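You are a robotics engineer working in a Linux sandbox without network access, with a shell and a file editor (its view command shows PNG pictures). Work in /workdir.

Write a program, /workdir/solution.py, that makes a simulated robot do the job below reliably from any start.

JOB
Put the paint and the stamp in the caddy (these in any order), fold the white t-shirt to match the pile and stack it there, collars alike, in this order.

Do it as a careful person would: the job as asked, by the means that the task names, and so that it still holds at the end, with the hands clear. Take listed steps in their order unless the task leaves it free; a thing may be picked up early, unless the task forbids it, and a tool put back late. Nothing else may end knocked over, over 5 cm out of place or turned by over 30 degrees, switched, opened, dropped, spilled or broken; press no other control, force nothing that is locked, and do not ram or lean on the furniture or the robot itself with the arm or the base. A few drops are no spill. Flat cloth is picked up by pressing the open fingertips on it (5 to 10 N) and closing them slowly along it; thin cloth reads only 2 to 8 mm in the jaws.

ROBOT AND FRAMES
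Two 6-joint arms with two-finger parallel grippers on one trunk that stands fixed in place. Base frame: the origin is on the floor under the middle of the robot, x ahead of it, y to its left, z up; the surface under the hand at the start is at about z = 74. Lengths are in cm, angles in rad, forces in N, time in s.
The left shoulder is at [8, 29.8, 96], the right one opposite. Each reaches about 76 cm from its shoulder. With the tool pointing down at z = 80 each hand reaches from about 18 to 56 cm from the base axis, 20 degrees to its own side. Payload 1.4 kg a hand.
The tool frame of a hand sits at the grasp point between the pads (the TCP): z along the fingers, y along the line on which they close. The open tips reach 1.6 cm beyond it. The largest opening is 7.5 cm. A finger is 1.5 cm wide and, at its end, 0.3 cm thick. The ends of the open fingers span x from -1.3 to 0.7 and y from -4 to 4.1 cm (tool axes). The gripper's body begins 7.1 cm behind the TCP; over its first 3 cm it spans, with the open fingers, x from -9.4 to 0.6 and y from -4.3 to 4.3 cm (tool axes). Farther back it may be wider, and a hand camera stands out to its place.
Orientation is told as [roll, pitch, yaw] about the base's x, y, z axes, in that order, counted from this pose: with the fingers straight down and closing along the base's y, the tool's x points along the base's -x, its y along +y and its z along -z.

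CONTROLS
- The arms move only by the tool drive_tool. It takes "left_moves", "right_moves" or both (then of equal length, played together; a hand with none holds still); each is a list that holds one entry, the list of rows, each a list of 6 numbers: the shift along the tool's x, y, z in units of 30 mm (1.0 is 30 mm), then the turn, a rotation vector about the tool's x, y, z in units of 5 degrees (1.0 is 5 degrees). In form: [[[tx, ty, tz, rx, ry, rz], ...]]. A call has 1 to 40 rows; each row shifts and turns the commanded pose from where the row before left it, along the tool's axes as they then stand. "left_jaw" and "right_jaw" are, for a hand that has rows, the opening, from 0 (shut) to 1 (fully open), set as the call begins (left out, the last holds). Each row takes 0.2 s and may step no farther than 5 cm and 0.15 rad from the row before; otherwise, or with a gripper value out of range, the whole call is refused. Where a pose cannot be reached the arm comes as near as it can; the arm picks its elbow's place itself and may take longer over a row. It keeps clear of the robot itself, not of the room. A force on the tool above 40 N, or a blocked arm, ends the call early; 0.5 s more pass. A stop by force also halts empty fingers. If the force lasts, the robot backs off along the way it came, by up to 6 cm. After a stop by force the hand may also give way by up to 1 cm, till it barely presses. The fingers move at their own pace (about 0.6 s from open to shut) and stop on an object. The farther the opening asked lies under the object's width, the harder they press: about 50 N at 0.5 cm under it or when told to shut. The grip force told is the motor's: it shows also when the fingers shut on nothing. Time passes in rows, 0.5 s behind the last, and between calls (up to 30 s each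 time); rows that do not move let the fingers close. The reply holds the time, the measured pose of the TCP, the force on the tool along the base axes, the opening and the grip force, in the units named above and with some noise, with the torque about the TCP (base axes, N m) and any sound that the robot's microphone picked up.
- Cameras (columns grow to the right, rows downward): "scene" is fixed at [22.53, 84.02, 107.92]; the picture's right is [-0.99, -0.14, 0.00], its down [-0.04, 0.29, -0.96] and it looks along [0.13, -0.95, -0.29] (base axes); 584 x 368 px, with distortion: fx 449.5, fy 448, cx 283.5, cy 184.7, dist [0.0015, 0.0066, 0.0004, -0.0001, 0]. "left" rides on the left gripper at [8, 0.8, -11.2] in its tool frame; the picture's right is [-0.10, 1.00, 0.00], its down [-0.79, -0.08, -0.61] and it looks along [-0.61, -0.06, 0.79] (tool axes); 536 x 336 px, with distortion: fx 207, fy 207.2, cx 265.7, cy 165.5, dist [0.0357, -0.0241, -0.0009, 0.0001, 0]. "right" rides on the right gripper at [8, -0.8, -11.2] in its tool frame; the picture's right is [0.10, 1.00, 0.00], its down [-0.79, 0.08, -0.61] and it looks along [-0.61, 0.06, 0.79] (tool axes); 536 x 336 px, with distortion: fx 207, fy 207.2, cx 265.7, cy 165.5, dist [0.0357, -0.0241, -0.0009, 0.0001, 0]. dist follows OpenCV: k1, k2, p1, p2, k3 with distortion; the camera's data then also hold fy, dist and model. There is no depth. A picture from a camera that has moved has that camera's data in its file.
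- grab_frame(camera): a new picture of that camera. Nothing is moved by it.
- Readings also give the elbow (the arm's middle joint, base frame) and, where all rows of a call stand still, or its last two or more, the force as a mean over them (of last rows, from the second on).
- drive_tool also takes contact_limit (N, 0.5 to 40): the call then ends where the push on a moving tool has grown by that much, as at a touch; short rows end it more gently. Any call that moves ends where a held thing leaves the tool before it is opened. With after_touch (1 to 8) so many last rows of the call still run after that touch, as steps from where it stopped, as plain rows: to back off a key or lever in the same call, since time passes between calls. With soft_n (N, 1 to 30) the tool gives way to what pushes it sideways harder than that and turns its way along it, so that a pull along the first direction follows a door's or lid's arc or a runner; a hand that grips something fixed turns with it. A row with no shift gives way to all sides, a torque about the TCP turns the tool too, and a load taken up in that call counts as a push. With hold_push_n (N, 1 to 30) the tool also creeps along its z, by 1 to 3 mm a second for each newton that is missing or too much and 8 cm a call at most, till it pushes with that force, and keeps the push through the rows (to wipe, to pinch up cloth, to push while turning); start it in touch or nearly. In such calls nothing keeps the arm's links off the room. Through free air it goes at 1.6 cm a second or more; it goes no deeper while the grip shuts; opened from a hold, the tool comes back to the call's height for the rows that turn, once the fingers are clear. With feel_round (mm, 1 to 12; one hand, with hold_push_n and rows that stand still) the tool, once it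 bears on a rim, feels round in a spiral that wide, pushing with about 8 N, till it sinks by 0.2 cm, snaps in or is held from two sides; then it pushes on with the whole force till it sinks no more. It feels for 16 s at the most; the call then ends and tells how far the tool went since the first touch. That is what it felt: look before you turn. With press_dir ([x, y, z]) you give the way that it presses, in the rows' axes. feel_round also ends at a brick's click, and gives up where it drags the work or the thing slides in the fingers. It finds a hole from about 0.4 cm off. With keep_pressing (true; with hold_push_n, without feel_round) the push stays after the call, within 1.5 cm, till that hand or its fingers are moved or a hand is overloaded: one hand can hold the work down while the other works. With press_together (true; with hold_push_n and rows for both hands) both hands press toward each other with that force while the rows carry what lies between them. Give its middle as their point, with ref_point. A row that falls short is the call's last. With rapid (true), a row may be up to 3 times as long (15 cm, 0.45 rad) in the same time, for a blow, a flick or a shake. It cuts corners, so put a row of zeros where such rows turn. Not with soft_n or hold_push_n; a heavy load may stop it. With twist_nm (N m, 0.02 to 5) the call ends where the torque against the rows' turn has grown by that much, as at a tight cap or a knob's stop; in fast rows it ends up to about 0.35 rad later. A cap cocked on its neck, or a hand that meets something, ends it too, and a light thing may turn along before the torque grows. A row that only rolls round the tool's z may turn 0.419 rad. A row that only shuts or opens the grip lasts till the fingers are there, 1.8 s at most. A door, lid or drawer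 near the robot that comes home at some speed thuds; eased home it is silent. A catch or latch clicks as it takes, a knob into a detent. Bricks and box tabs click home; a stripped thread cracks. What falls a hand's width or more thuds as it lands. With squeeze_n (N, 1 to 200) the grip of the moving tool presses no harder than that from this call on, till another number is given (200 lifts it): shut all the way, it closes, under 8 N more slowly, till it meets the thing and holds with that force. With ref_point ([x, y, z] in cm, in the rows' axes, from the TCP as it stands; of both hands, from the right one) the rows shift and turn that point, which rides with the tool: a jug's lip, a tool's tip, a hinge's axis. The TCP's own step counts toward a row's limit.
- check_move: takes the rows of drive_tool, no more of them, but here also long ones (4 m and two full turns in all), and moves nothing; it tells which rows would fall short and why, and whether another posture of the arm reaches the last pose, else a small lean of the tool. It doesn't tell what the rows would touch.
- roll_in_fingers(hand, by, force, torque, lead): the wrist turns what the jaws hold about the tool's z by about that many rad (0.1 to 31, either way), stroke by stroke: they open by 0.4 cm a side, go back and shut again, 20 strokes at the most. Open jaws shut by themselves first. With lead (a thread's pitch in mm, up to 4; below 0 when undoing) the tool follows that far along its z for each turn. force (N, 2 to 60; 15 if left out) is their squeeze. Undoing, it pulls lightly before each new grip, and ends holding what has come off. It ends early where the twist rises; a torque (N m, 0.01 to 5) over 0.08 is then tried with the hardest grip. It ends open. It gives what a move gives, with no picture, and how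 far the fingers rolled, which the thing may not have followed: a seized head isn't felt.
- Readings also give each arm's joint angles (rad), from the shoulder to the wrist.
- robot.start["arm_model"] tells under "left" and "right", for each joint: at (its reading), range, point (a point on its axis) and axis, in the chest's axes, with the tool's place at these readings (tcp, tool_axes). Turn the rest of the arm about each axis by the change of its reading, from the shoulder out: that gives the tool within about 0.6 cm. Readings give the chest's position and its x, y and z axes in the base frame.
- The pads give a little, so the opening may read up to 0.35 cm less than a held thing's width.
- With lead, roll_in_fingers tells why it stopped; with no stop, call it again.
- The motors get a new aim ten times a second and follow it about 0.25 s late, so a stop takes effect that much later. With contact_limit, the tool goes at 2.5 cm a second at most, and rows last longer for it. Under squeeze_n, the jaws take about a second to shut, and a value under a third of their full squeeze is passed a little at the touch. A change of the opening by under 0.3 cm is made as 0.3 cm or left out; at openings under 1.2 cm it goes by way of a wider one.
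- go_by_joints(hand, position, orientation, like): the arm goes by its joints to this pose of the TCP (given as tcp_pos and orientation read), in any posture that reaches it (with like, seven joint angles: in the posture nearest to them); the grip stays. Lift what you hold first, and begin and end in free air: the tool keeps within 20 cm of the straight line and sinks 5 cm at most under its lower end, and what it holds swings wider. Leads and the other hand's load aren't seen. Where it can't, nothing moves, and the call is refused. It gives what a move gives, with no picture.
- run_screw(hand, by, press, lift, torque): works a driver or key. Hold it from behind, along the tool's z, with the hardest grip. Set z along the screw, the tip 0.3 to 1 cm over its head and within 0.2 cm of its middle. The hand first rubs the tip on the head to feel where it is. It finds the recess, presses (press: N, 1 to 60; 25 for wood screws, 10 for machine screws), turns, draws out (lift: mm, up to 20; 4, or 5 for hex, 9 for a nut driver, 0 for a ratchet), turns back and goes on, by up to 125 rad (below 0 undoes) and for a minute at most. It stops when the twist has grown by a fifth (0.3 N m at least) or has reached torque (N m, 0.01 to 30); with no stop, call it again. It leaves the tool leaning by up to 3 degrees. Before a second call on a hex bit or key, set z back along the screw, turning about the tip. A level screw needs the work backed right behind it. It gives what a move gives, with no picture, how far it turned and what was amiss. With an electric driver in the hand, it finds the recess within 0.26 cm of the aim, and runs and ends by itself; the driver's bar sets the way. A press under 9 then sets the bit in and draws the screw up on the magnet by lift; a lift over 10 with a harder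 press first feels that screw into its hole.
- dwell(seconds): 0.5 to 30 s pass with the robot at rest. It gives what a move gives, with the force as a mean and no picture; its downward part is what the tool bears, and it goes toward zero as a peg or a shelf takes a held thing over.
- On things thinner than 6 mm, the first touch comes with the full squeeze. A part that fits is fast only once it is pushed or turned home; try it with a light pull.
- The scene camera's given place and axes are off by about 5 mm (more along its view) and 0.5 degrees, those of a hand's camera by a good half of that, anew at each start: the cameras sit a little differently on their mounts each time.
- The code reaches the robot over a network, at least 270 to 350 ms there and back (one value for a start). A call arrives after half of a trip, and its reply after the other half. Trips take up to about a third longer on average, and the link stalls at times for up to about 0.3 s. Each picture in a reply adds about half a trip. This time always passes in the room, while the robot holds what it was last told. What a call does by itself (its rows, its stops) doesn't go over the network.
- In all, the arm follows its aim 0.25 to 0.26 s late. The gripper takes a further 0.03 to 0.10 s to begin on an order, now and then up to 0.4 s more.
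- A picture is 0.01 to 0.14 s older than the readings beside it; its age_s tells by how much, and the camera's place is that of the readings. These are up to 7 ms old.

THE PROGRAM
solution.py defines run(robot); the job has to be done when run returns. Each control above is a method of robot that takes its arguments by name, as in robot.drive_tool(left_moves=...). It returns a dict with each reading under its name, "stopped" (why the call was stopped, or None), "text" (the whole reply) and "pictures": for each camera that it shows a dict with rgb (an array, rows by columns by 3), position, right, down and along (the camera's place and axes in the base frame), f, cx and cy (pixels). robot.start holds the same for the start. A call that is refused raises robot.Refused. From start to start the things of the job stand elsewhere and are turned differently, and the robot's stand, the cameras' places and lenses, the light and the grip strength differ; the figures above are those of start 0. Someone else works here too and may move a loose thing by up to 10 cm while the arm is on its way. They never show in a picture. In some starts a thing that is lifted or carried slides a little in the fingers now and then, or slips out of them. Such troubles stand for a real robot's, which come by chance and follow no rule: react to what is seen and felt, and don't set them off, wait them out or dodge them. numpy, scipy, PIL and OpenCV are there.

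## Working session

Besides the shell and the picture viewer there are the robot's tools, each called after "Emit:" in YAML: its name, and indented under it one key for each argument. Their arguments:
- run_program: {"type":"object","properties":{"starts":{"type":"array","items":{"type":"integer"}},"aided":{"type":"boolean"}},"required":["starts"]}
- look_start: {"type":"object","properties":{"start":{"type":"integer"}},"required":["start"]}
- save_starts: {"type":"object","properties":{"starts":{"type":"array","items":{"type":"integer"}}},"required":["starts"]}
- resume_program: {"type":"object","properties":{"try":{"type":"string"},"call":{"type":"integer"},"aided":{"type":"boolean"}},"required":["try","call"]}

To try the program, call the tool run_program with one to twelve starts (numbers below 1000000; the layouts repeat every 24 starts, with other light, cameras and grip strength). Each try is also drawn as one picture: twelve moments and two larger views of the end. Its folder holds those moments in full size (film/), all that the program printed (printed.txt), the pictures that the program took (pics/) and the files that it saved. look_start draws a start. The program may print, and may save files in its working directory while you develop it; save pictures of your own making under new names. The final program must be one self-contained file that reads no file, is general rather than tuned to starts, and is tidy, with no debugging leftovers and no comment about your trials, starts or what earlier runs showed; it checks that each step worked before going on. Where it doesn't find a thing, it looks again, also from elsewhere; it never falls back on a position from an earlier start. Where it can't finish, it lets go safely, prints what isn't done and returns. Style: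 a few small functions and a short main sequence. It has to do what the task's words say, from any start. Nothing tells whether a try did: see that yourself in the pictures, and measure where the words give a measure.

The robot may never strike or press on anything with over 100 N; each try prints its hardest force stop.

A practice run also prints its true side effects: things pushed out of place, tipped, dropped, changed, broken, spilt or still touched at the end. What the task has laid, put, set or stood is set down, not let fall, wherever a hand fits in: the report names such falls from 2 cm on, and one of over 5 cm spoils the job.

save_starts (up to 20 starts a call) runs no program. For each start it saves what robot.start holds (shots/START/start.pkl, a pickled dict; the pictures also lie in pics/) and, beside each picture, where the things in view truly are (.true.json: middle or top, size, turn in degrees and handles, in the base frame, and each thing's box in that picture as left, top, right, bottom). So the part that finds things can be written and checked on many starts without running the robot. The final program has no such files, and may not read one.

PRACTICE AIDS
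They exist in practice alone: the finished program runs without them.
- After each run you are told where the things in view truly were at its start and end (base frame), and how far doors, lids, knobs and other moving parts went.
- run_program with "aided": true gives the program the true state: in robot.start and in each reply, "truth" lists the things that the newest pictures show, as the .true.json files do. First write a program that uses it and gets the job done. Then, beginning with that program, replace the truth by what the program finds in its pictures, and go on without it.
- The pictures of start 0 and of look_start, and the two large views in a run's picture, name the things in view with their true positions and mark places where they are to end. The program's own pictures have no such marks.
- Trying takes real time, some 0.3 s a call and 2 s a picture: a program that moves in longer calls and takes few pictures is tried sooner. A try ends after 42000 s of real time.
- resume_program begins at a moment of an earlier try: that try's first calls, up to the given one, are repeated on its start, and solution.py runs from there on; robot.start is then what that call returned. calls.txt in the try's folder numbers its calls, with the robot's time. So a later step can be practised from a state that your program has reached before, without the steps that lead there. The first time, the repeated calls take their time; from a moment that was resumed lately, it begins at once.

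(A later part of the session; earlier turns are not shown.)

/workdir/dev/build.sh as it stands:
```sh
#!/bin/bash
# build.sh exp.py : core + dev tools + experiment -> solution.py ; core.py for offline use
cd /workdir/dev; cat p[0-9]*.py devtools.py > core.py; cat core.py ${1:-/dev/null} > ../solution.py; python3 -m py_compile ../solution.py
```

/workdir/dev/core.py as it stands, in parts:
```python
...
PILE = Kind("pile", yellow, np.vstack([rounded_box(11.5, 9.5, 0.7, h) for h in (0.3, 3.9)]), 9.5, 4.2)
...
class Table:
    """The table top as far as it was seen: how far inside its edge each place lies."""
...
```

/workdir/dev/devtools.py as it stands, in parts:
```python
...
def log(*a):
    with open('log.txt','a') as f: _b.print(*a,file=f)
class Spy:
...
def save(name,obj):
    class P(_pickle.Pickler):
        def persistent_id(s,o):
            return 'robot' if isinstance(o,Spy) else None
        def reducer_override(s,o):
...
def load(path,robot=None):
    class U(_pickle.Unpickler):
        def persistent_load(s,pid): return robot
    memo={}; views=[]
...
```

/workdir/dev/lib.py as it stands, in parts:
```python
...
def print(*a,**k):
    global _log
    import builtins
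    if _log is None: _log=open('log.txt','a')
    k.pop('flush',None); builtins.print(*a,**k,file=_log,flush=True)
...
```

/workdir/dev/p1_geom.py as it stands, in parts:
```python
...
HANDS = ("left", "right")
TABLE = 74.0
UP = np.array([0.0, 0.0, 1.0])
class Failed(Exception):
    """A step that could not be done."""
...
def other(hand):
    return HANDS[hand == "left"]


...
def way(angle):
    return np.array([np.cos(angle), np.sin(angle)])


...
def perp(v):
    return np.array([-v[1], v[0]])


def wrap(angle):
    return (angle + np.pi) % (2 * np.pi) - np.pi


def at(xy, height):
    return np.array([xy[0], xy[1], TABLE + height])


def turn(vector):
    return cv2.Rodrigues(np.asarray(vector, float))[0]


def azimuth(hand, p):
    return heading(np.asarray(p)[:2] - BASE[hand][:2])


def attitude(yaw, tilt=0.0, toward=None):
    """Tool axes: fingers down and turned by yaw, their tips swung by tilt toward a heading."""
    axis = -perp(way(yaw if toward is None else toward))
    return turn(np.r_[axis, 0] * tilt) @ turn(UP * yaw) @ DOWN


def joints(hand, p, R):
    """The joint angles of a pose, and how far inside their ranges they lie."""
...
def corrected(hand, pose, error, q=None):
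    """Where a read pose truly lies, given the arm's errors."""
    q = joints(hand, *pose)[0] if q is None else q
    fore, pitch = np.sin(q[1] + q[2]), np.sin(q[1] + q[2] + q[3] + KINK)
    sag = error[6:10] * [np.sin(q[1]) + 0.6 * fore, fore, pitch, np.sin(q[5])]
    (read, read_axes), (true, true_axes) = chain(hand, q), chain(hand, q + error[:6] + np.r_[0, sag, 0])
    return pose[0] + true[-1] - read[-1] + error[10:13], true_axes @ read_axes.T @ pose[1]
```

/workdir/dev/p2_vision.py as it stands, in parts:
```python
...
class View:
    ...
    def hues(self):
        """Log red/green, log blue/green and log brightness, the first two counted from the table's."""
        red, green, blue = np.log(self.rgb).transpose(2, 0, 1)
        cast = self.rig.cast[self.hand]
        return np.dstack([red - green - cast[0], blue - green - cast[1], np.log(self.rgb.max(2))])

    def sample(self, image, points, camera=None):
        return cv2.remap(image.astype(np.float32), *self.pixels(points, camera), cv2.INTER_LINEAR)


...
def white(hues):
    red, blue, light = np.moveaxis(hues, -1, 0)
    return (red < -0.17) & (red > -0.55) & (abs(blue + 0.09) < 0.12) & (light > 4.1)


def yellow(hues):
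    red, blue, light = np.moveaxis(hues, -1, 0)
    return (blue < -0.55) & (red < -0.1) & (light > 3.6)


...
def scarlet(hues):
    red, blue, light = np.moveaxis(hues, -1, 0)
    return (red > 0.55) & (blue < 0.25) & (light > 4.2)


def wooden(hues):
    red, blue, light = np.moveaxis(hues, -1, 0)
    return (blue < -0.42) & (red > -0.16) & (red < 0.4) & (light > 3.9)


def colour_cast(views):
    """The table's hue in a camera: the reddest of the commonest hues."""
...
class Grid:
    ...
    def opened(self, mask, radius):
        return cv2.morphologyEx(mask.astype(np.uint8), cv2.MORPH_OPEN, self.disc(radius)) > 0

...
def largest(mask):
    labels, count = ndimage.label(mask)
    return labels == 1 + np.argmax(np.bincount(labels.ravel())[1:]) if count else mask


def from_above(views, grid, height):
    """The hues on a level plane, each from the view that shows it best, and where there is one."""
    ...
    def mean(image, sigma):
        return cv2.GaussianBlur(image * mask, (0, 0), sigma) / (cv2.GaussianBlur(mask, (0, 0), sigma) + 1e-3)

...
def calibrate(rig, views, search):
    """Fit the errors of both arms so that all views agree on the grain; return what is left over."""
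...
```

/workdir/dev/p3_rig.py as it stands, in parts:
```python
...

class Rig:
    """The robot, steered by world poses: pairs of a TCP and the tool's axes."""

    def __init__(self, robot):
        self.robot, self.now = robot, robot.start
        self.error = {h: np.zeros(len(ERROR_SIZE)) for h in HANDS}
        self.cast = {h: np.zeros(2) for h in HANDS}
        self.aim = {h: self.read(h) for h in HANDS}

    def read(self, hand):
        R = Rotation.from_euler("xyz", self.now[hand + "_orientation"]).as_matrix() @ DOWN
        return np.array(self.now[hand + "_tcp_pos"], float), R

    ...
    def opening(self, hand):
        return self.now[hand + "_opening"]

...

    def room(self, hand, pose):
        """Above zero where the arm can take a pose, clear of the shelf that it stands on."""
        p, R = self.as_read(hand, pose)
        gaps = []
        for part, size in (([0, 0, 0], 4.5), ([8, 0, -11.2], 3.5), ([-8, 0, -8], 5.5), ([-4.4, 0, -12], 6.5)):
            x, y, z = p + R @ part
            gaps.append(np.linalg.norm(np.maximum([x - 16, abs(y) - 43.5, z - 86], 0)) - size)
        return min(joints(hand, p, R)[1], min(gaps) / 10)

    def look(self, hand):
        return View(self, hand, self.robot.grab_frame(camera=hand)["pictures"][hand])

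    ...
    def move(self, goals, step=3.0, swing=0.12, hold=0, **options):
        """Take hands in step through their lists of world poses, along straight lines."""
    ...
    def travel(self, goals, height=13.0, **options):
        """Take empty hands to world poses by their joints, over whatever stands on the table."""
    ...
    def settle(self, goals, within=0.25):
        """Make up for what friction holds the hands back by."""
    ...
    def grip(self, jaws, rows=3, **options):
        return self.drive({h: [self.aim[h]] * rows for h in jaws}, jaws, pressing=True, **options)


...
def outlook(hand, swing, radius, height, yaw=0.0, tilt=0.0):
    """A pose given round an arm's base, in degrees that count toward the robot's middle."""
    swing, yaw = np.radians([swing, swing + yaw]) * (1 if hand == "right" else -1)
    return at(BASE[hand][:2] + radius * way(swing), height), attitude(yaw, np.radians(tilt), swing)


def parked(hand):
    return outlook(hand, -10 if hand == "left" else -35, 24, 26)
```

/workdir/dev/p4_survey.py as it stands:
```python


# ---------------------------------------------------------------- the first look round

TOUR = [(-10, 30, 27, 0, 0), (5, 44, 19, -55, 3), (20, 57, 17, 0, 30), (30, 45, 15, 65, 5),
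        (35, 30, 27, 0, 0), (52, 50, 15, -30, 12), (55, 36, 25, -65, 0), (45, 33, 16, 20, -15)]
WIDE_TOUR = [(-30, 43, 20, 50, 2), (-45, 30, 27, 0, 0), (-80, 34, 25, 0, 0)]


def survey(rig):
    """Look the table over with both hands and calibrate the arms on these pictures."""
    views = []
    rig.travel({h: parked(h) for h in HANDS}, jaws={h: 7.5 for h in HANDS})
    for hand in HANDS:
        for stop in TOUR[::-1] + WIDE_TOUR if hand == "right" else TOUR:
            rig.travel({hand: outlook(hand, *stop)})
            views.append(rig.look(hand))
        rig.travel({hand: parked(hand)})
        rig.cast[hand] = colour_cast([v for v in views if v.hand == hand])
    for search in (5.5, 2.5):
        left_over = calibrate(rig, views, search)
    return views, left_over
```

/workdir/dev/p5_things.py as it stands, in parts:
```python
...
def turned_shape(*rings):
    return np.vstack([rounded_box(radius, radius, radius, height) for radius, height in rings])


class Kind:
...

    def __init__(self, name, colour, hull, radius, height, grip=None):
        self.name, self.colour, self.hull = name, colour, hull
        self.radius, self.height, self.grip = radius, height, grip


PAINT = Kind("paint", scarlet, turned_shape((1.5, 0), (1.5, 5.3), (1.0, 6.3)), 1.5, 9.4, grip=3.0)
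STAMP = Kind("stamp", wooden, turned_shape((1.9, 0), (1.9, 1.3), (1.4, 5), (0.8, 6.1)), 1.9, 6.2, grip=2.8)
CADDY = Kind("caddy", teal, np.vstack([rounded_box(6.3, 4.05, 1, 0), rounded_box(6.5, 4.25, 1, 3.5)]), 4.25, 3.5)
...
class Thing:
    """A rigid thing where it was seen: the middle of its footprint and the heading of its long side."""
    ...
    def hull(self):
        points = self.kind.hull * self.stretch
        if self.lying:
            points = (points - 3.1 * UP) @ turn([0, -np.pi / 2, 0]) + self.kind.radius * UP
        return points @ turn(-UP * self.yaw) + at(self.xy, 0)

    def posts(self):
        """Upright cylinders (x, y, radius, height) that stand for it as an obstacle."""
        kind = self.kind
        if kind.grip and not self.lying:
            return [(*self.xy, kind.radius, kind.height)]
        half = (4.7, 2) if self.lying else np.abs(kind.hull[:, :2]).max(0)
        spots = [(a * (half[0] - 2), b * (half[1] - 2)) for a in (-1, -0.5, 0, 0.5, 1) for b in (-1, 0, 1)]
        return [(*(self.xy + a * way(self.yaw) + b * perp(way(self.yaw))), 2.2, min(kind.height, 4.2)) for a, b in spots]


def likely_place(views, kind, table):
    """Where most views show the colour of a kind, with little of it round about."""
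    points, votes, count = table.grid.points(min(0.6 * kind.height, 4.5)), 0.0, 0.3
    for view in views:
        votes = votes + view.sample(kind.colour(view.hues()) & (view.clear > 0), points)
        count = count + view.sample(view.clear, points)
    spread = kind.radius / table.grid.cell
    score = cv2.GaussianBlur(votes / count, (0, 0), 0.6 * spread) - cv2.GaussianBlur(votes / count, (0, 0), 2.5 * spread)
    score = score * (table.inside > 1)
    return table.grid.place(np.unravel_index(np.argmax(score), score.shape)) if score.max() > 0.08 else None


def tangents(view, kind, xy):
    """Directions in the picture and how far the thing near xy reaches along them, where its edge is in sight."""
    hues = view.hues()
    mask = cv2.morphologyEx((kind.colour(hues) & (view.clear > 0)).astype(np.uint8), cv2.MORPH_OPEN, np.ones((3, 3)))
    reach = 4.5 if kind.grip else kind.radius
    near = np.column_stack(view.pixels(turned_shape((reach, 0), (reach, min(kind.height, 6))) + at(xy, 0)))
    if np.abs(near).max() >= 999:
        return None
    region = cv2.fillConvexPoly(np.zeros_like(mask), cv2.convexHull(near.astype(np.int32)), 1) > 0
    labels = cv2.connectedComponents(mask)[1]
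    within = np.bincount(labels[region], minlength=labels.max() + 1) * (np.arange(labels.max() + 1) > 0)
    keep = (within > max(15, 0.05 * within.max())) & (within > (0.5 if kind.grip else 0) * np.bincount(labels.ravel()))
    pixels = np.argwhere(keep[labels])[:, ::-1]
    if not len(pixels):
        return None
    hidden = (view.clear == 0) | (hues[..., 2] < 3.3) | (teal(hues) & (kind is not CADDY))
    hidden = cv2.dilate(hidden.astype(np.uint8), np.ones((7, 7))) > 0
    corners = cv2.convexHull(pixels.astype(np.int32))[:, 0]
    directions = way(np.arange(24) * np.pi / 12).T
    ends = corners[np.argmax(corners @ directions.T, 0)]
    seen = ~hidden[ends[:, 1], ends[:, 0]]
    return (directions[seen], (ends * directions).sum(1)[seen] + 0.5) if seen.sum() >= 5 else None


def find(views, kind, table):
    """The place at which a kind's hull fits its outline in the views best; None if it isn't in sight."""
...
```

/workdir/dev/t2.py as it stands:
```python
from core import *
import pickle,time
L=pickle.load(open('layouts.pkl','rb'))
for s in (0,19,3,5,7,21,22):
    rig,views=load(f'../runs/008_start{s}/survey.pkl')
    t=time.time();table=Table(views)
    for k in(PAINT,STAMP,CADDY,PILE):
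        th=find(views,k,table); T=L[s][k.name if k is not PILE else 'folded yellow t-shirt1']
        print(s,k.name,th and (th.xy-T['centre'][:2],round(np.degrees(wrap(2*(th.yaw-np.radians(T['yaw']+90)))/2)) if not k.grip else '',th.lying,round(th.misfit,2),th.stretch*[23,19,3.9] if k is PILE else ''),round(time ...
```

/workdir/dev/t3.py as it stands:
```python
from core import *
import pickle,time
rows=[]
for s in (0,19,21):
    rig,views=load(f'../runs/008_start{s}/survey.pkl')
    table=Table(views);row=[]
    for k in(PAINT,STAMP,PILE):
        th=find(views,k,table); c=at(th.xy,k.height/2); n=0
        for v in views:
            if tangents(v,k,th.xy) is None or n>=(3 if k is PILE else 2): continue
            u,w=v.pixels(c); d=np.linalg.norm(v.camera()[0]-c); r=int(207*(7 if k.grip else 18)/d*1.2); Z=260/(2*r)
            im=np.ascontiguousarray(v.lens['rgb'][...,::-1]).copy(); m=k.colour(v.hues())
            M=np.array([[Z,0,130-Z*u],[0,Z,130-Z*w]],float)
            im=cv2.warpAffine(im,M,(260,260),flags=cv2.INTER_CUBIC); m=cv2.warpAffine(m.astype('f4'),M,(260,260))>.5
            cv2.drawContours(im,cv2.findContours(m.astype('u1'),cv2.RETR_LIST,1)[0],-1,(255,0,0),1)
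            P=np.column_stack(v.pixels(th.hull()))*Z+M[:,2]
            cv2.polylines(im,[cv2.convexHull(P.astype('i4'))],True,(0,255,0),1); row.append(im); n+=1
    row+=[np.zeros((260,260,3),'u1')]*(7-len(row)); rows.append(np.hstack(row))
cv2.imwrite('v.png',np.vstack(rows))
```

View /workdir/dev/v.png

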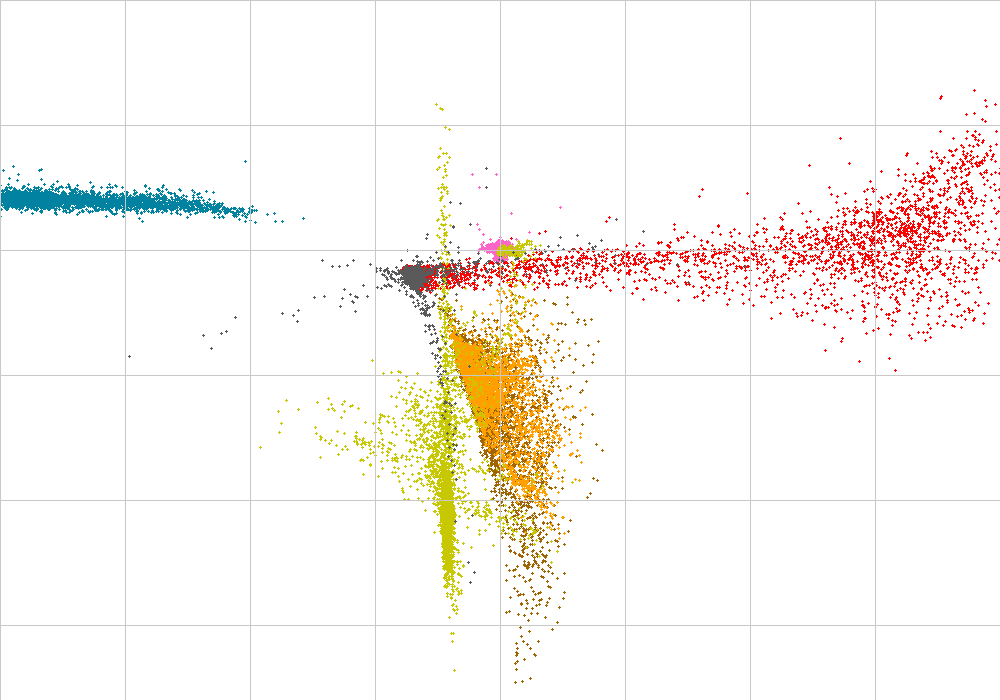

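```bash
cd /workdir/dev; python3 - <<'E'
s=open('p2_vision.py').read()
s=s.replace("return (red > 0.55) & (blue < 0.25) & (light > 4.2)","return (red > 0.5) & (blue < 0.55) & (light > 4.2)")
s=s.replace("return (blue < -0.42) & (red > -0.16) & (red < 0.4) & (light > 3.9)","return (blue < -0.24) & (red > -0.28 - 0.2 * blue) & (red < 0.45) & (light > 3.9)")
s=s.replace("return (blue < -0.55) & (red < -0.1) & (light > 3.6)","return (blue < -0.45) & (red < -0.28 - 0.2 * blue) & (light > 3.6)")
open('p2_vision.py','w').write(s)

s=open('p3_rig.py').read()
a=s.index("    def room(self, hand, pose):"); b=s.index("    def look(self")
s=s[:a]+'''    def room(self, hand, pose, opening=4.5):
        """Above zero where the arm can take a pose, clear of its shelf, the table and the things on it."""
        p, R = corrected(hand, pose, self.error[hand])
        room = joints(hand, 2 * pose[0] - p, pose[1] @ R.T @ pose[1])[1]
        balls = pose[0] + (GRIPPER[:, :3] + np.sign(GRIPPER[:, :3]) * [0, opening / 2, 0]) @ pose[1].T
        x, y, z = balls.T
        gaps = np.minimum(np.linalg.norm(np.maximum([x - 16.5, abs(y) - 44, z - 86], 0), axis=0),
                          np.where(GRIPPER[:, 2] < -4, z - TABLE, np.inf))
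        for posts in self.obstacles.values():
            aside = np.linalg.norm(balls[:, None, :2] - posts[:, :2], axis=-1) - posts[:, 2]
            gaps = np.minimum(gaps, np.hypot(np.maximum(aside, 0), np.maximum(z[:, None] - TABLE - posts[:, 3], 0)).min(1))
        return min(room, (gaps - GRIPPER[:, 3]).min() / 10)

'''+s[b:]
s=s.replace("        self.aim = {h: self.read(h) for h in HANDS}\n","        self.aim = {h: self.read(h) for h in HANDS}\n        self.obstacles = {}\n",1)
s=s.replace("class Rig:",'''# Balls that cover a shut gripper, its camera and the wrist: x, y, z in the tool's axes, and radius.
GRIPPER = np.array([(x, side * y, z, r) for side in (-1, 1) for x, y, z, r in
                    [(-0.3, 0.1, 0.9, 0.7), (-1.4, 0.3, -1.4, 1.6), (-3.5, 0.7, -3.6, 2.2), (-0.8, 0.7, -4.2, 1.8),
                     (-6.8, 1.2, -6.5, 2.8), (-1.5, 1.2, -6.8, 2.6)]]
                   + [(-4.4, 0, -10.5, 5.6), (8, 0, -11.6, 3.3), (-4.4, 0, -17, 4.5)])


class Rig:''')
s=s.replace('''def parked(hand):''','''def vantage(rig, hand, xy, distance=32.0, twist=0.0):
    """The pose from which a hand's camera looks most steeply down on a place, or None."""
    bearing = azimuth(hand, xy)
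    for tilt in np.arange(-0.3, 1.0, 0.08):
        for share in (1.0, 0.85):
            R = attitude(bearing + twist, tilt, bearing)
            p = at(xy, 0) - R @ (distance * share * np.array([-0.29, 0, 0.96]) + [8, 0, -11.2])
            if p[2] > TABLE + 12.5 and rig.room(hand, (p, R), 7.5) > 0.04:
                return p, R
    return None


def nearer(xy):
    return "left" if xy[1] > 0 else "right"


def parked(hand):''')
open('p3_rig.py','w').write(s)

s=open('p5_things.py').read()
s=s.replace("turned_shape((1.5, 0), (1.5, 5.3), (1.0, 6.3)), 1.5, 9.4, grip=3.0)","turned_shape((1.5, 0), (1.5, 5.2), (1.1, 5.8)), 1.5, 9.4, loose=True)")
s=s.replace("1.9, 6.2, grip=2.8)","1.9, 6.2, loose=True)")
s=s.replace("grip=None","loose=False").replace("self.radius, self.height, self.grip = radius, height, grip","self.radius, self.height, self.loose = radius, height, loose").replace("kind.grip","kind.loose")
a=s.index("    def posts(self):"); b=s.index("def likely_place")
s=s[:a]+'''    def posts(self):
        """Upright cylinders (x, y, radius, height) that stand for it as an obstacle."""
        kind = self.kind
        if not kind.loose:
            length, width = np.abs(kind.hull[:, :2]).max(0) - 2
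            posts = [(a, b, 2.1, kind.height) for a in np.linspace(-length, length, 5) for b in (-width, 0, width)]
        elif self.lying:
            posts = [(a, 0, kind.radius if a < 2 else 0.8, 2 * kind.radius) for a in (-1.4, 1.4, 2.4 - kind.height / -1 - 6.3)]
        else:
            posts = [(0, 0, kind.radius, kind.height)]
        return np.array([(*(self.xy + a * way(self.yaw) + b * perp(way(self.yaw))), r, h) for a, b, r, h in posts])


'''.replace("2.4 - kind.height / -1 - 6.3","kind.height - 3.9")+s[b:]
s=s.replace('''def likely_place(views, kind, table):''','''def likely_place(views, kind, table):''')
s=s.replace('''        votes = votes + view.sample(kind.colour(view.hues()) & (view.clear > 0), points)
''','''        hues = view.hues()
        rival = cv2.dilate(yellow(hues).astype(np.uint8), np.ones((9, 9))) * kind.loose
        votes = votes + view.sample(kind.colour(hues) * view.clear * (1 - rival), points)
''')
s=s.replace("    mask = cv2.morphologyEx((kind.colour(hues) & (view.clear > 0)).astype(np.uint8), cv2.MORPH_OPEN, np.ones((3, 3)))","    mask = kind.colour(hues) * view.clear")
s=s.replace("within > max(15, 0.05 * within.max())","within > max(6, 0.02 * within.max())")
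open('p5_things.py','w').write(s)
E
cat > p6_stow.py <<'E'


# ---------------------------------------------------------------- the paint and the stamp

def look_at(rig, xy, twists=(-0.6, 0.6)):
    """Pictures of a place from above, taken by the nearer hand."""
    hand, views = nearer(xy), []
    for twist in twists:
        pose = vantage(rig, hand, xy, twist=twist)
        if pose is not None:
            rig.travel({hand: pose, other(hand): parked(other(hand))}, jaws={hand: 7.5})
            views.append(rig.look(hand))
    return views


def locate(rig, table, kind, near=None):
    """Look for a thing near a place, then all over the table, and note it as an obstacle."""
    for attempt in range(4):
        if near is None:
            thing = find(tour(rig), kind, table)
        else:
            thing = find(look_at(rig, near), kind, table)
            if thing and thing.misfit < 0.6 and np.linalg.norm(thing.xy - near) < (5 if attempt < 2 else 15):
                rig.obstacles[kind.name] = thing.posts()
                return thing
        near = thing.xy if thing else None
    raise Failed(f"the {kind.name} was not found")


def margin_in(caddy, thing):
    """How far a thing stays from the caddy's walls, on their inside."""
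    posts = thing.posts()
    inside = np.abs((posts[:, :2] - caddy.xy) @ turn(UP * caddy.yaw)[:2, :2])
    return ([6.0, 3.8] - inside - posts[:, 2:3]).min()


def berth(caddy, thing, stowed):
    """The thing as it is to end in the caddy: clear of the walls and of what is there, and toward an end."""
    def worth(goal):
        gaps = [np.linalg.norm(a[:2] - b[:2]) - a[2] - b[2] for a in goal.posts() for t in stowed for b in t.posts()]
        return min([margin_in(caddy, goal), 1.2] + [0.5 * gap for gap in gaps]) + 0.02 * np.linalg.norm(goal.xy - caddy.xy)

    yaw = caddy.yaw + np.pi * (np.cos(caddy.yaw - thing.yaw) < 0)
    spots = [caddy.xy + a * way(yaw) + b * perp(way(yaw)) for a in np.arange(-3.6, 3.7, 0.3) for b in np.arange(-1.5, 1.6, 0.5)]
    return max((Thing(thing.kind, [*xy, yaw], thing.lying) for xy in spots), key=worth)


def holds_for(rig, thing, goal):
    """The hand, and its poses at the thing and at its goal, that leave the most room."""
    height = thing.kind.radius + 0.3 if thing.lying else 4.7
    plans = []
    for hand in HANDS:
        for tilt in np.arange(0, 0.85, 0.14):
            def worth(xy, yaw):
                poses = [(at(xy, height + lift), attitude(yaw, tilt)) for lift in (0.4, 7)]
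                return min(0.15, *[rig.room(hand, pose, 5.5) for pose in poses]) - 0.02 * abs(wrap(yaw - azimuth(hand, xy)))

            if thing.lying:
                yaws = max([(thing.yaw + k, goal.yaw + k) for k in (0, np.pi)],
                           key=lambda pair: min(worth(thing.xy, pair[0]), worth(goal.xy, pair[1])))
            else:
                yaws = [max(azimuth(hand, t.xy) + np.arange(-1.5, 1.6, 0.5), key=lambda yaw: worth(t.xy, yaw))
                        for t in (thing, goal)]
            room = min(worth(thing.xy, yaws[0]), worth(goal.xy, yaws[1]))
            plans.append((room - 0.05 * tilt, hand, height, tilt, yaws))
    return max(plans, key=lambda plan: plan[0])[1:]


def carry(rig, hand, thing, goal, height, tilt, yaws):
    """Take a held thing to above its goal, no higher than what stands in the way asks for."""
    posts = np.vstack(list(rig.obstacles.values()))
    ends = [wrap(yaw - azimuth(hand, t.xy)) + azimuth(hand, t.xy) for yaw, t in zip(yaws, (thing, goal))]
    poses = []
    for share in np.linspace(0, 1, 2 + int(np.linalg.norm(goal.xy - thing.xy) / 3)):
        xy, R = thing.xy + share * (goal.xy - thing.xy), attitude(ends[0] + share * (ends[1] - ends[0]), tilt)
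        near = np.linalg.norm(posts[:, :2] - xy, axis=1) - posts[:, 2] < 10
        poses.append((at(xy, height + 1.8 + posts[near, 3].max(initial=0)), R))
    return rig.move({hand: poses}, step=3.5)


def pick_up(rig, hand, thing, height, R):
    """Look once more from just above a thing and take it; false if it has moved or isn't held."""
    rig.travel({hand: (at(thing.xy, 13), R), other(hand): parked(other(hand))}, jaws={hand: 7.5})
    seen = find([rig.look(hand)], thing.kind, rig.table)
    if not seen or np.linalg.norm(seen.xy - thing.xy) > 2 or seen.misfit > 0.6:
        return False
    thing.xy = (thing.xy + seen.xy) / 2
    grasp = at(thing.xy, height), R
    if not rig.move({hand: [(at(thing.xy, 13), R), grasp]}, step=2, jaws={hand: 6.2}):
        return False
    rig.settle({hand: grasp}, 0.4)
    rig.grip({hand: 0}, rows=6, squeeze_n=16)
    return 1.6 < rig.opening(hand) < 4.3


def put_in_caddy(rig, thing, caddy, stowed):
    """One go at taking a thing to the caddy and setting it down in it."""
    goal = berth(caddy, thing, stowed)
    del rig.obstacles[thing.kind.name]
    walls = rig.obstacles.pop("caddy")
    hand, height, tilt, yaws = holds_for(rig, thing, goal)
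    rig.obstacles["caddy"] = walls
    held = pick_up(rig, hand, thing, height, attitude(yaws[0], tilt))
    width = rig.opening(hand)
    for _ in range(3):
        if not (held and carry(rig, hand, thing, goal, height, tilt, yaws) and rig.opening(hand) > 1.4):
            break
        seen = find([rig.look(hand)], CADDY, rig.table)
        if seen and seen.misfit < 0.6 and np.linalg.norm(seen.xy - caddy.xy) > 1.5:
            thing.xy, yaws[0], caddy = goal.xy, yaws[1], seen
            goal = berth(caddy, thing, [])
            continue
        R = attitude(yaws[1], tilt)
        rig.settle({hand: (at(goal.xy, rig.pose(hand)[0][2] - TABLE), R)}, 0.3)
        rig.move({hand: [(at(goal.xy, height + 1.5), R)]}, step=1.5)
        rig.move({hand: [(at(goal.xy, height - 0.1), R)]}, step=0.6, pressing=True)
        break
    rig.grip({hand: min(width + 1.6, 7.5)}, squeeze_n=200)
    p, R = rig.pose(hand)
    rig.move({hand: [(at(p, 13.5), R)]}, step=2.5)
    return p[:2]


def stow(rig, things):
    """Put the stamp and the paint in the caddy, and see that they are in it."""
    for _ in range(8):
        caddy = things[CADDY]
        stowed = [things[k] for k in (STAMP, PAINT) if margin_in(caddy, things[k]) > -1.5]
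        waiting = [things[k] for k in (STAMP, PAINT) if things[k] not in stowed]
        if not waiting:
            return
        kind = waiting[0].kind
        place = put_in_caddy(rig, waiting[0], caddy, stowed)
        things[kind] = locate(rig, rig.table, kind, place)
        things[CADDY] = locate(rig, rig.table, CADDY, caddy.xy)
    raise Failed("the paint and the stamp are not both in the caddy")
E
python3 - <<'E'
s=open('/workdir/dev/p4_survey.py').read()
a=s.index("def survey(rig):")
s=s[:a]+'''def tour(rig):
    """Pictures of the whole table, from both hands."""
    views = []
    rig.travel({h: parked(h) for h in HANDS}, jaws={h: 7.5 for h in HANDS})
    for hand in HANDS:
        for stop in TOUR[::-1] + WIDE_TOUR if hand == "right" else TOUR:
            rig.travel({hand: outlook(hand, *stop)})
            views.append(rig.look(hand))
        rig.travel({hand: parked(hand)})
    return views


def survey(rig):
    """Look the table over and calibrate both arms on these pictures."""
    views = tour(rig)
    rig.cast = {h: colour_cast([v for v in views if v.hand == h]) for h in HANDS}
    for search in (5.5, 2.5):
        left_over = calibrate(rig, views, search)
    return views, left_over
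'''
open('/workdir/dev/p4_survey.py','w').write(s)
E
./build.sh; python3 t2.py
```

```text
Traceback (most recent call last):
  File "/workdir/dev/t2.py", line 9, in <module>
    print(s,k.name,th and (th.xy-T['centre'][:2],round(np.degrees(wrap(2*(th.yaw-np.radians(T['yaw']+90)))/2)) if not k.grip else '',th.lying,round(th.misfit,2),th.stretch*[23,19,3.9] if k is PILE else ''),round(time.time()-t,1))
                                                                                                                      ^^^^^^
AttributeError: 'Kind' object has no attribute 'grip'
```

```bash
cd /workdir/dev; sed -i 's/k.grip/k.loose/g' t2.py t3.py; python3 t2.py | grep -v pile | sed 's/np.float64//g;s/array//g'
```

```text
0 paint (([-0.09,  0.11]), '', False, (0.11), '') 0.8
0 stamp (([-0.07, -0.09]), '', False, (0.1), '') 1.3
0 caddy (([-0.14,  0.15]), 0, False, (0.21), '') 1.7
19 paint (([-0.43,  0.19]), '', False, (0.32), '') 0.7
19 stamp (([-0.5 ,  0.06]), '', False, (0.14), '') 1.2
19 caddy (([-0.34,  0.09]), -1, False, (0.25), '') 1.7
3 paint (([-0.56, -0.36]), '', False, (0.32), '') 0.7
3 stamp (([-0.41, -0.14]), '', False, (0.15), '') 1.3
3 caddy (([-0.23, -0.16]), 1, False, (0.27), '') 1.8
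5 paint (([-0.32, -0.24]), '', False, (0.19), '') 0.8
5 stamp (([-0.29, -0.04]), '', False, (0.12), '') 1.3
5 caddy (([-0.28, -0.3 ]), -1, False, (0.28), '') 1.8
7 paint (([-0.24, -0.31]), '', False, (0.27), '') 0.7
7 stamp (([-0.16, -0.28]), '', False, (0.15), '') 1.2
7 caddy (([-0.14, -0.36]), -1, False, (0.26), '') 1.6
21 paint (([-0.35, -0.36]), '', False, (0.25), '') 0.7
21 stamp (([-0.27, -0.19]), '', False, (0.11), '') 1.3
21 caddy (([-0.38, -0.28]), -1, False, (0.28), '') 1.8
22 paint (([-0.3 , -0.24]), '', False, (0.22), '') 0.7
22 stamp (([-0.11, -0.26]), '', False, (0.1), '') 1.2
22 caddy (([-0.21, -0.2 ]), -1, False, (0.22), '') 1.7
```

```bash
cd /workdir/dev; cat > e2.py <<'E'

def begin(robot):
    robot=Spy(robot); rig=Rig(robot); robot.rig=rig
    views,left=survey(rig); log('left over',left)
    rig.table=Table(views)
    things={k:find(views,k,rig.table) for k in (PILE,CADDY,STAMP,PAINT)}
    for k,t in things.items():
        if t is None or t.misfit>0.6: things[k]=t=locate(rig,rig.table,k,t and t.xy)
        rig.obstacles[k.name]=t.posts(); log(k.name,t.xy,t.yaw,t.lying,t.misfit)
    g=rig.table.grid; hues,seen=from_above(views,g,2)
    heap=largest(g.opened(white(hues)&seen&(rig.table.inside>1),1.5))
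    rig.obstacles['shirt']=np.array([(*xy,1.5,6) for xy in g.xy[::5,::5][heap[::5,::5]]])
    save('survey',(rig,views))
    try: stow(rig,things)
    except Failed as e: print('FAILED',e)
    return rig,things,g.xy[heap].mean(0)
def run(robot):
    rig,things,c=begin(robot)
    pv=look_at(rig,things[PILE].xy,(-0.9,0,0.9))
    hv=look_at(rig,c,(-0.9,0,0.9))
    save('after',(rig,pv,hv))
E
cat >> devtools.py <<'E'
_Kind_reduce=None
E
python3 - <<'E'
s=open('/workdir/dev/devtools.py').read()
s=s.replace("_Kind_reduce=None\n","")
s=s.replace("            return 'robot' if isinstance(o,Spy) else None","            return 'robot' if isinstance(o,Spy) else 'K'+o.name.upper() if isinstance(o,Kind) else None")
s=s.replace("def persistent_load(s,pid): return robot","def persistent_load(s,pid): return robot if pid=='robot' else globals()[pid[1:]]")
open('/workdir/dev/devtools.py','w').write(s)
E
./build.sh e2.py
```

```text
(no output)
```

Emit:
run_program:
  starts: [0,1,3,4,5,7,12,17,18,19,21,22]
  aided: true

```text
start 0: the program ran to its end; ended at 135 s after 79 calls; force stops 0; side effects: none; picture: runs/009_start0/film.png
truly, at the start (base frame, cm): paint middle [44.8, 23.9, 78.7], turned 163.0 degrees; caddy top [38.0, 33.5, 74.4], turned -90.0 degrees; stamp middle [54.6, 10.1, 77.1], turned -127.0 degrees; white t-shirt middle [32.8, -11.3, 76.2], its own corners (two of the hem, then the upper outer ends) [[27.3, -12.0, 74.3], [33.4, -10.9, 74.2], [34.0, -18.2, 74.1], [32.2, 1.0, 74.2]], the middle of its top edge [38.3, -9.4, 74.2], 22% lying open; caddy middle [38.0, 33.5, 75.7], turned -90.0 degrees; folded yellow t-shirt middle [44.7, -33.7, 77.1], turned -68.0 degrees; folded yellow t-shirt middle [45.6, -32.9, 75.0], turned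 -71.0 degrees
truly, at the end (base frame, cm): paint middle [44.8, 23.9, 78.7], turned 163.0 degrees; caddy top [38.0, 33.5, 74.4], turned -90.0 degrees; stamp middle [35.1, 32.9, 77.5], turned -99.0 degrees; white t-shirt middle [32.8, -11.3, 76.2], its own corners (two of the hem, then the upper outer ends) [[27.3, -12.0, 74.3], [33.4, -10.9, 74.2], [34.0, -18.2, 74.1], [32.2, 1.0, 74.2]], the middle of its top edge [38.3, -9.4, 74.2], 22% lying open; caddy middle [38.0, 33.5, 75.7], turned -90.0 degrees; folded yellow t-shirt middle [44.7, -33.7, 77.1], turned -68.0 degrees; folded yellow t-shirt middle [45.6, -32.9, 75.0], turned -71.0 degrees
FAILED the stamp was not found

start 1: the program ran to its end; ended at 300 s after 192 calls; force stops 0; side effects: none; picture: runs/009_start1/film.png
truly, at the start (base frame, cm): paint middle [33.7, 7.1, 78.7], turned 104.0 degrees; caddy top [46.5, 12.5, 74.4], turned -142.0 degrees; stamp middle [40.6, -0.2, 77.1], turned -137.0 degrees; white t-shirt middle [50.5, -17.7, 76.2], its own corners (two of the hem, then the upper outer ends) [[45.5, -20.1, 74.3], [50.9, -17.1, 74.2], [53.9, -23.8, 74.1], [45.9, -6.3, 74.2]], the middle of its top edge [55.0, -14.1, 74.2], 22% lying open; caddy middle [46.5, 12.5, 75.7], turned -142.0 degrees
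truly, at the end (base frame, cm): paint middle [33.7, 7.1, 78.7], turned 104.0 degrees; caddy top [46.5, 12.5, 74.4], turned -142.0 degrees; stamp middle [44.2, 14.8, 77.5], turned -118.0 degrees; white t-shirt middle [50.5, -17.7, 76.2], its own corners (two of the hem, then the upper outer ends) [[45.5, -20.1, 74.3], [50.9, -17.1, 74.2], [53.9, -23.8, 74.1], [45.9, -6.3, 74.2]], the middle of its top edge [55.0, -14.1, 74.2], 22% lying open; caddy middle [46.5, 12.5, 75.7], turned -142.0 degrees; folded yellow t-shirt middle [52.5, -57.9, 75.0], turned -74.0 degrees; folded yellow t-shirt middle [51.6, -58.9, 77.1], turned -71.0 degrees
FAILED the stamp was not found

start 3: the program ran to its end; ended at 251 s after 154 calls; force stops 0; side effects: none; picture: runs/009_start3/film.png
truly, at the start (base frame, cm): paint middle [25.0, -18.2, 78.7], turned 130.0 degrees; caddy top [61.2, -6.7, 74.4], turned -135.0 degrees; stamp middle [37.1, -11.1, 77.1], turned -105.0 degrees; white t-shirt middle [31.0, -41.6, 76.2], its own corners (two of the hem, then the upper outer ends) [[26.4, -38.5, 74.3], [31.7, -41.6, 74.2], [27.5, -47.6, 74.1], [38.5, -31.8, 74.2]], the middle of its top edge [36.4, -43.6, 74.2], 22% lying open; folded yellow t-shirt middle [5.5, -54.9, 77.1], turned -158.0 degrees; folded yellow t-shirt middle [6.4, -55.2, 75.0], turned -160.0 degrees; caddy middle [61.2, -6.7, 75.7], turned -135.0 degrees
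truly, at the end (base frame, cm): paint middle [25.0, -18.2, 78.7], turned 130.0 degrees; caddy top [61.2, -6.7, 74.4], turned -135.0 degrees; stamp middle [58.9, -5.4, 77.5], turned -83.0 degrees; white t-shirt middle [31.0, -41.6, 76.2], its own corners (two of the hem, then the upper outer ends) [[26.4, -38.5, 74.3], [31.7, -41.6, 74.2], [27.5, -47.6, 74.1], [38.5, -31.8, 74.2]], the middle of its top edge [36.4, -43.6, 74.2], 22% lying open; folded yellow t-shirt middle [5.5, -54.9, 77.1], turned -158.0 degrees; folded yellow t-shirt middle [6.4, -55.2, 75.0], turned -160.0 degrees
FAILED the stamp was not found

start 4: the program ran to its end; ended at 237 s after 154 calls; force stops 0; side effects: none; picture: runs/009_start4/film.png
truly, at the start (base frame, cm): paint middle [43.5, 14.0, 78.7], turned 117.0 degrees; caddy top [56.0, 10.3, 74.4], turned -37.0 degrees; stamp middle [25.8, 8.7, 77.1], turned -156.0 degrees; white t-shirt middle [46.7, -10.8, 76.2], its own corners (two of the hem, then the upper outer ends) [[41.7, -13.2, 74.3], [47.1, -10.2, 74.2], [50.0, -17.0, 74.1], [42.2, 0.6, 74.2]], the middle of its top edge [51.2, -7.3, 74.2], 22% lying open; caddy middle [56.0, 10.3, 75.7], turned -37.0 degrees; folded yellow t-shirt middle [53.0, -40.6, 77.1], turned -56.0 degrees; folded yellow t-shirt middle [53.5, -40.1, 75.0], turned -59.0 degrees
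truly, at the end (base frame, cm): paint middle [43.5, 14.0, 78.7], turned 117.0 degrees; caddy top [56.0, 10.3, 74.4], turned -37.0 degrees; stamp middle [55.3, 8.1, 77.5], turned -134.0 degrees; white t-shirt middle [46.7, -10.8, 76.2], its own corners (two of the hem, then the upper outer ends) [[41.7, -13.2, 74.3], [47.1, -10.2, 74.2], [50.0, -17.0, 74.1], [42.2, 0.6, 74.2]], the middle of its top edge [51.2, -7.3, 74.2], 22% lying open; caddy middle [56.0, 10.3, 75.7], turned -37.0 degrees; folded yellow t-shirt middle [53.0, -40.6, 77.1], turned -56.0 degrees
FAILED the stamp was not found

start 5: the program ran to its end; ended at 244 s after 154 calls; force stops 0; side effects: none; picture: runs/009_start5/film.png
truly, at the start (base frame, cm): paint middle [58.7, -29.8, 78.7], turned -118.0 degrees; caddy top [50.7, -20.2, 74.4], turned -131.0 degrees; stamp middle [48.9, -4.6, 77.1], turned 37.0 degrees; white t-shirt middle [28.9, -30.5, 76.2], its own corners (two of the hem, then the upper outer ends) [[23.5, -29.3, 74.3], [29.6, -30.3, 74.2], [27.7, -37.4, 74.1], [32.4, -18.7, 74.2]], the middle of its top edge [34.7, -30.5, 74.2], 22% lying open; caddy middle [50.7, -20.2, 75.7], turned -131.0 degrees; folded yellow t-shirt middle [6.5, -51.1, 77.1], turned -128.0 degrees; folded yellow t-shirt middle [8.0, -51.3, 75.0], turned -131.0 degrees
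truly, at the end (base frame, cm): paint middle [58.7, -29.8, 78.7], turned -118.0 degrees; stamp middle [48.4, -18.8, 77.5], turned 21.0 degrees; white t-shirt middle [28.9, -30.5, 76.2], its own corners (two of the hem, then the upper outer ends) [[23.5, -29.3, 74.3], [29.6, -30.3, 74.2], [27.7, -37.4, 74.1], [32.4, -18.7, 74.2]], the middle of its top edge [34.7, -30.5, 74.2], 22% lying open; caddy middle [50.7, -20.2, 75.7], turned -131.0 degrees; folded yellow t-shirt middle [6.5, -51.1, 77.1], turned -128.0 degrees; folded yellow t-shirt middle [8.0, -51.3, 75.0], turned -131.0 degrees
FAILED the stamp was not found

start 7: the program ran to its end; ended at 277 s after 156 calls; force stops 0; side effects: none; picture: runs/009_start7/film.png
truly, at the start (base frame, cm): paint middle [33.0, -22.5, 78.7], turned -42.0 degrees; caddy top [65.9, -27.4, 74.4], turned -28.0 degrees; stamp middle [49.2, -17.6, 77.1], turned -179.0 degrees; white t-shirt middle [34.8, -37.2, 76.2], its own corners (two of the hem, then the upper outer ends) [[29.3, -36.6, 74.3], [35.4, -37.0, 74.2], [34.4, -44.2, 74.1], [37.0, -25.1, 74.2]], the middle of its top edge [40.5, -36.6, 74.2], 22% lying open; folded yellow t-shirt middle [18.8, -47.7, 77.1], turned -149.0 degrees; folded yellow t-shirt middle [19.4, -48.4, 75.0], turned -152.0 degrees; caddy middle [65.9, -27.4, 75.7], turned -28.0 degrees
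truly, at the end (base frame, cm): paint middle [33.0, -22.5, 78.7], turned -42.0 degrees; caddy top [65.9, -27.4, 74.4], turned -28.0 degrees; stamp middle [65.2, -30.3, 77.5], turned -166.0 degrees; white t-shirt middle [34.8, -37.2, 76.2], its own corners (two of the hem, then the upper outer ends) [[29.3, -36.6, 74.3], [35.4, -37.0, 74.2], [34.4, -44.2, 74.1], [37.0, -25.1, 74.2]], the middle of its top edge [40.5, -36.6, 74.2], 22% lying open; folded yellow t-shirt middle [18.8, -47.7, 77.1], turned -149.0 degrees; folded yellow t-shirt middle [19.4, -48.4, 75.0], turned -152.0 degrees; caddy middle [65.9, -27.4, 75.7], turned -28.0 degrees
FAILED the paint and the stamp are not both in the caddy

start 12: the program ran to its end; ended at 191 s after 116 calls; force stops 0; side effects: none; picture: runs/009_start12/film.png
truly, at the start (base frame, cm): paint middle [65.0, 15.7, 78.7], turned -5.0 degrees; caddy top [43.0, 38.5, 74.4], turned -90.0 degrees; stamp middle [36.9, 18.7, 77.1], turned -9.0 degrees; white t-shirt middle [44.1, -4.0, 76.2], its own corners (two of the hem, then the upper outer ends) [[39.3, -6.8, 74.3], [44.4, -3.4, 74.2], [48.0, -9.8, 74.1], [38.5, 7.0, 74.2]], the middle of its top edge [48.3, 0.0, 74.2], 22% lying open; folded yellow t-shirt middle [38.3, -27.7, 77.1], turned -110.0 degrees; folded yellow t-shirt middle [39.3, -27.4, 75.0], turned -113.0 degrees; caddy middle [43.0, 38.5, 75.7], turned -90.0 degrees
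truly, at the end (base frame, cm): paint middle [65.0, 15.7, 78.7], turned -5.0 degrees; caddy top [43.0, 38.5, 74.4], turned -90.0 degrees; stamp middle [40.3, 38.1, 77.5], turned 24.0 degrees; white t-shirt middle [44.1, -4.0, 76.2], its own corners (two of the hem, then the upper outer ends) [[39.3, -6.8, 74.3], [44.4, -3.4, 74.2], [48.0, -9.8, 74.1], [38.5, 7.0, 74.2]], the middle of its top edge [48.3, 0.0, 74.2], 22% lying open; folded yellow t-shirt middle [38.3, -27.7, 77.1], turned -110.0 degrees; caddy middle [43.0, 38.5, 75.7], turned -90.0 degrees; folded yellow t-shirt middle [39.3, -27.4, 75.0], turned -113.0 degrees
FAILED the stamp was not found

start 17: the program ran to its end; ended at 247 s after 153 calls; force stops 0; side effects: none; picture: runs/009_start17/film.png
truly, at the start (base frame, cm): paint middle [26.2, 1.0, 78.7], turned 172.0 degrees; caddy top [23.8, 14.6, 74.4], turned -68.0 degrees; stamp middle [41.1, 1.3, 77.1], turned 92.0 degrees; white t-shirt middle [41.1, -14.0, 76.2], its own corners (two of the hem, then the upper outer ends) [[35.7, -15.5, 74.3], [41.6, -13.5, 74.2], [43.3, -20.7, 74.1], [38.7, -2.0, 74.2]], the middle of its top edge [46.2, -11.3, 74.2], 22% lying open; caddy middle [23.8, 14.6, 75.7], turned -68.0 degrees; folded yellow t-shirt middle [46.3, -43.4, 77.1], turned -60.0 degrees; folded yellow t-shirt middle [46.9, -42.9, 75.0], turned -62.0 degrees
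truly, at the end (base frame, cm): paint middle [26.2, 1.0, 78.7], turned 172.0 degrees; caddy top [23.8, 14.6, 74.4], turned -68.0 degrees; stamp middle [21.6, 13.4, 77.5], turned 27.0 degrees; white t-shirt middle [41.1, -14.0, 76.2], its own corners (two of the hem, then the upper outer ends) [[35.7, -15.5, 74.3], [41.6, -13.5, 74.2], [43.3, -20.7, 74.1], [38.7, -2.0, 74.2]], the middle of its top edge [46.2, -11.3, 74.2], 22% lying open; caddy middle [23.8, 14.6, 75.7], turned -68.0 degrees; folded yellow t-shirt middle [46.3, -43.4, 77.1], turned -60.0 degrees; folded yellow t-shirt middle [46.9, -42.9, 75.0], turned -62.0 degrees
FAILED the stamp was not found

start 18: the program ran to its end; ended at 191 s after 117 calls; force stops 0; side effects: none; picture: runs/009_start18/film.png
truly, at the start (base frame, cm): paint middle [23.2, 18.1, 78.7], turned 2.0 degrees; caddy top [41.9, 23.6, 74.4], turned -175.0 degrees; stamp middle [27.4, 25.4, 77.1], turned -175.0 degrees; white t-shirt middle [37.0, -1.7, 76.2], its own corners (two of the hem, then the upper outer ends) [[32.0, -4.1, 74.3], [37.4, -1.1, 74.2], [40.3, -7.8, 74.1], [32.4, 9.7, 74.2]], the middle of its top edge [41.5, 1.9, 74.2], 22% lying open; caddy middle [41.9, 23.6, 75.7], turned -175.0 degrees; folded yellow t-shirt middle [46.9, -21.7, 77.1], turned -106.0 degrees; folded yellow t-shirt middle [47.8, -21.6, 75.0], turned -109.0 degrees
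truly, at the end (base frame, cm): paint middle [23.2, 18.1, 78.7], turned 2.0 degrees; caddy top [41.9, 23.6, 74.4], turned -175.0 degrees; stamp middle [41.5, 26.1, 77.5], turned -171.0 degrees; white t-shirt middle [37.0, -1.7, 76.2], its own corners (two of the hem, then the upper outer ends) [[32.0, -4.1, 74.3], [37.4, -1.1, 74.2], [40.3, -7.8, 74.1], [32.4, 9.7, 74.2]], the middle of its top edge [41.5, 1.9, 74.2], 22% lying open; folded yellow t-shirt middle [46.9, -21.7, 77.1], turned -106.0 degrees; folded yellow t-shirt middle [47.8, -21.6, 75.0], turned -109.0 degrees; caddy middle [41.9, 23.6, 75.7], turned -175.0 degrees
FAILED the stamp was not found

start 19: the program ran to its end; ended at 250 s after 153 calls; force stops 0; side effects: none; picture: runs/009_start19/film.png
truly, at the start (base frame, cm): paint middle [34.2, 38.6, 78.7], turned -176.0 degrees; caddy top [43.9, 32.5, 74.4], turned 24.0 degrees; stamp middle [29.2, 11.8, 77.1], turned 91.0 degrees; white t-shirt middle [50.4, 3.7, 76.2], its own corners (two of the hem, then the upper outer ends) [[46.2, 0.0, 74.3], [50.6, 4.3, 74.2], [55.3, -1.3, 74.1], [42.9, 13.4, 74.2]], the middle of its top edge [53.7, 8.3, 74.2], 22% lying open; folded yellow t-shirt middle [47.0, -21.1, 77.1], turned -73.0 degrees; folded yellow t-shirt middle [47.9, -20.0, 75.0], turned -75.0 degrees; caddy middle [43.9, 32.5, 75.7], turned 24.0 degrees
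truly, at the end (base frame, cm): paint middle [34.2, 38.6, 78.7], turned -176.0 degrees; caddy top [43.9, 32.5, 74.4], turned 24.0 degrees; stamp middle [42.3, 34.9, 77.5], turned 138.0 degrees; white t-shirt middle [50.4, 3.7, 76.2], its own corners (two of the hem, then the upper outer ends) [[46.2, 0.0, 74.3], [50.6, 4.3, 74.2], [55.3, -1.3, 74.1], [42.9, 13.4, 74.2]], the middle of its top edge [53.7, 8.3, 74.2], 22% lying open; folded yellow t-shirt middle [47.0, -21.1, 77.1], turned -73.0 degrees; folded yellow t-shirt middle [47.9, -20.0, 75.0], turned -75.0 degrees; caddy middle [43.9, 32.5, 75.7], turned 24.0 degrees
FAILED the stamp was not found

start 21: the program ran to its end; ended at 242 s after 153 calls; force stops 0; side effects: none; picture: runs/009_start21/film.png
truly, at the start (base frame, cm): paint middle [31.0, -26.2, 78.7], turned -114.0 degrees; caddy top [59.3, -25.6, 74.4], turned -36.0 degrees; stamp middle [44.4, -7.5, 77.1], turned -173.0 degrees; white t-shirt middle [29.5, -40.7, 76.2], its own corners (two of the hem, then the upper outer ends) [[24.3, -39.0, 74.3], [30.2, -40.6, 74.2], [27.7, -47.5, 74.1], [34.2, -29.4, 74.2]], the middle of its top edge [35.3, -41.3, 74.2], 22% lying open; caddy middle [59.3, -25.6, 75.7], turned -36.0 degrees; folded yellow t-shirt middle [9.7, -64.1, 77.1], turned -127.0 degrees; folded yellow t-shirt middle [11.3, -64.2, 75.0], turned -130.0 degrees
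truly, at the end (base frame, cm): paint middle [31.0, -26.2, 78.7], turned -114.0 degrees; stamp middle [57.8, -28.0, 77.5], turned 159.0 degrees; white t-shirt middle [29.5, -40.7, 76.2], its own corners (two of the hem, then the upper outer ends) [[24.3, -39.0, 74.3], [30.2, -40.6, 74.2], [27.7, -47.5, 74.1], [34.2, -29.4, 74.2]], the middle of its top edge [35.3, -41.3, 74.2], 22% lying open; folded yellow t-shirt middle [9.7, -64.1, 77.1], turned -127.0 degrees; folded yellow t-shirt middle [11.3, -64.2, 75.0], turned -130.0 degrees; caddy middle [59.3, -25.6, 75.7], turned -36.0 degrees
FAILED the stamp was not found

start 22: the program ran to its end; ended at 252 s after 153 calls; force stops 0; side effects: none; picture: runs/009_start22/film.png
truly, at the start (base frame, cm): paint middle [53.1, -24.9, 78.7], turned 130.0 degrees; caddy top [42.4, -6.9, 74.4], turned 48.0 degrees; stamp middle [46.7, -27.4, 77.1], turned 51.0 degrees; white t-shirt middle [32.2, -40.0, 76.2], its own corners (two of the hem, then the upper outer ends) [[27.2, -37.6, 74.3], [32.9, -40.0, 74.2], [29.5, -46.5, 74.1], [38.3, -29.3, 74.2]], the middle of its top edge [37.8, -41.3, 74.2], 22% lying open; caddy middle [42.4, -6.9, 75.7], turned 48.0 degrees; folded yellow t-shirt middle [15.1, -57.6, 77.1], turned -129.0 degrees; folded yellow t-shirt middle [16.6, -57.8, 75.0], turned -131.0 degrees
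truly, at the end (base frame, cm): paint middle [53.1, -24.9, 78.7], turned 130.0 degrees; caddy top [42.4, -6.9, 74.4], turned 48.0 degrees; stamp middle [40.1, -5.3, 77.5], turned 55.0 degrees; white t-shirt middle [32.2, -40.0, 76.2], its own corners (two of the hem, then the upper outer ends) [[27.2, -37.6, 74.3], [32.9, -40.0, 74.2], [29.5, -46.5, 74.1], [38.3, -29.3, 74.2]], the middle of its top edge [37.8, -41.3, 74.2], 22% lying open; folded yellow t-shirt middle [15.1, -57.6, 77.1], turned -129.0 degrees; folded yellow t-shirt middle [16.6, -57.8, 75.0], turned -131.0 degrees; caddy middle [42.4, -6.9, 75.7], turned 48.0 degrees
FAILED the stamp was not found
```

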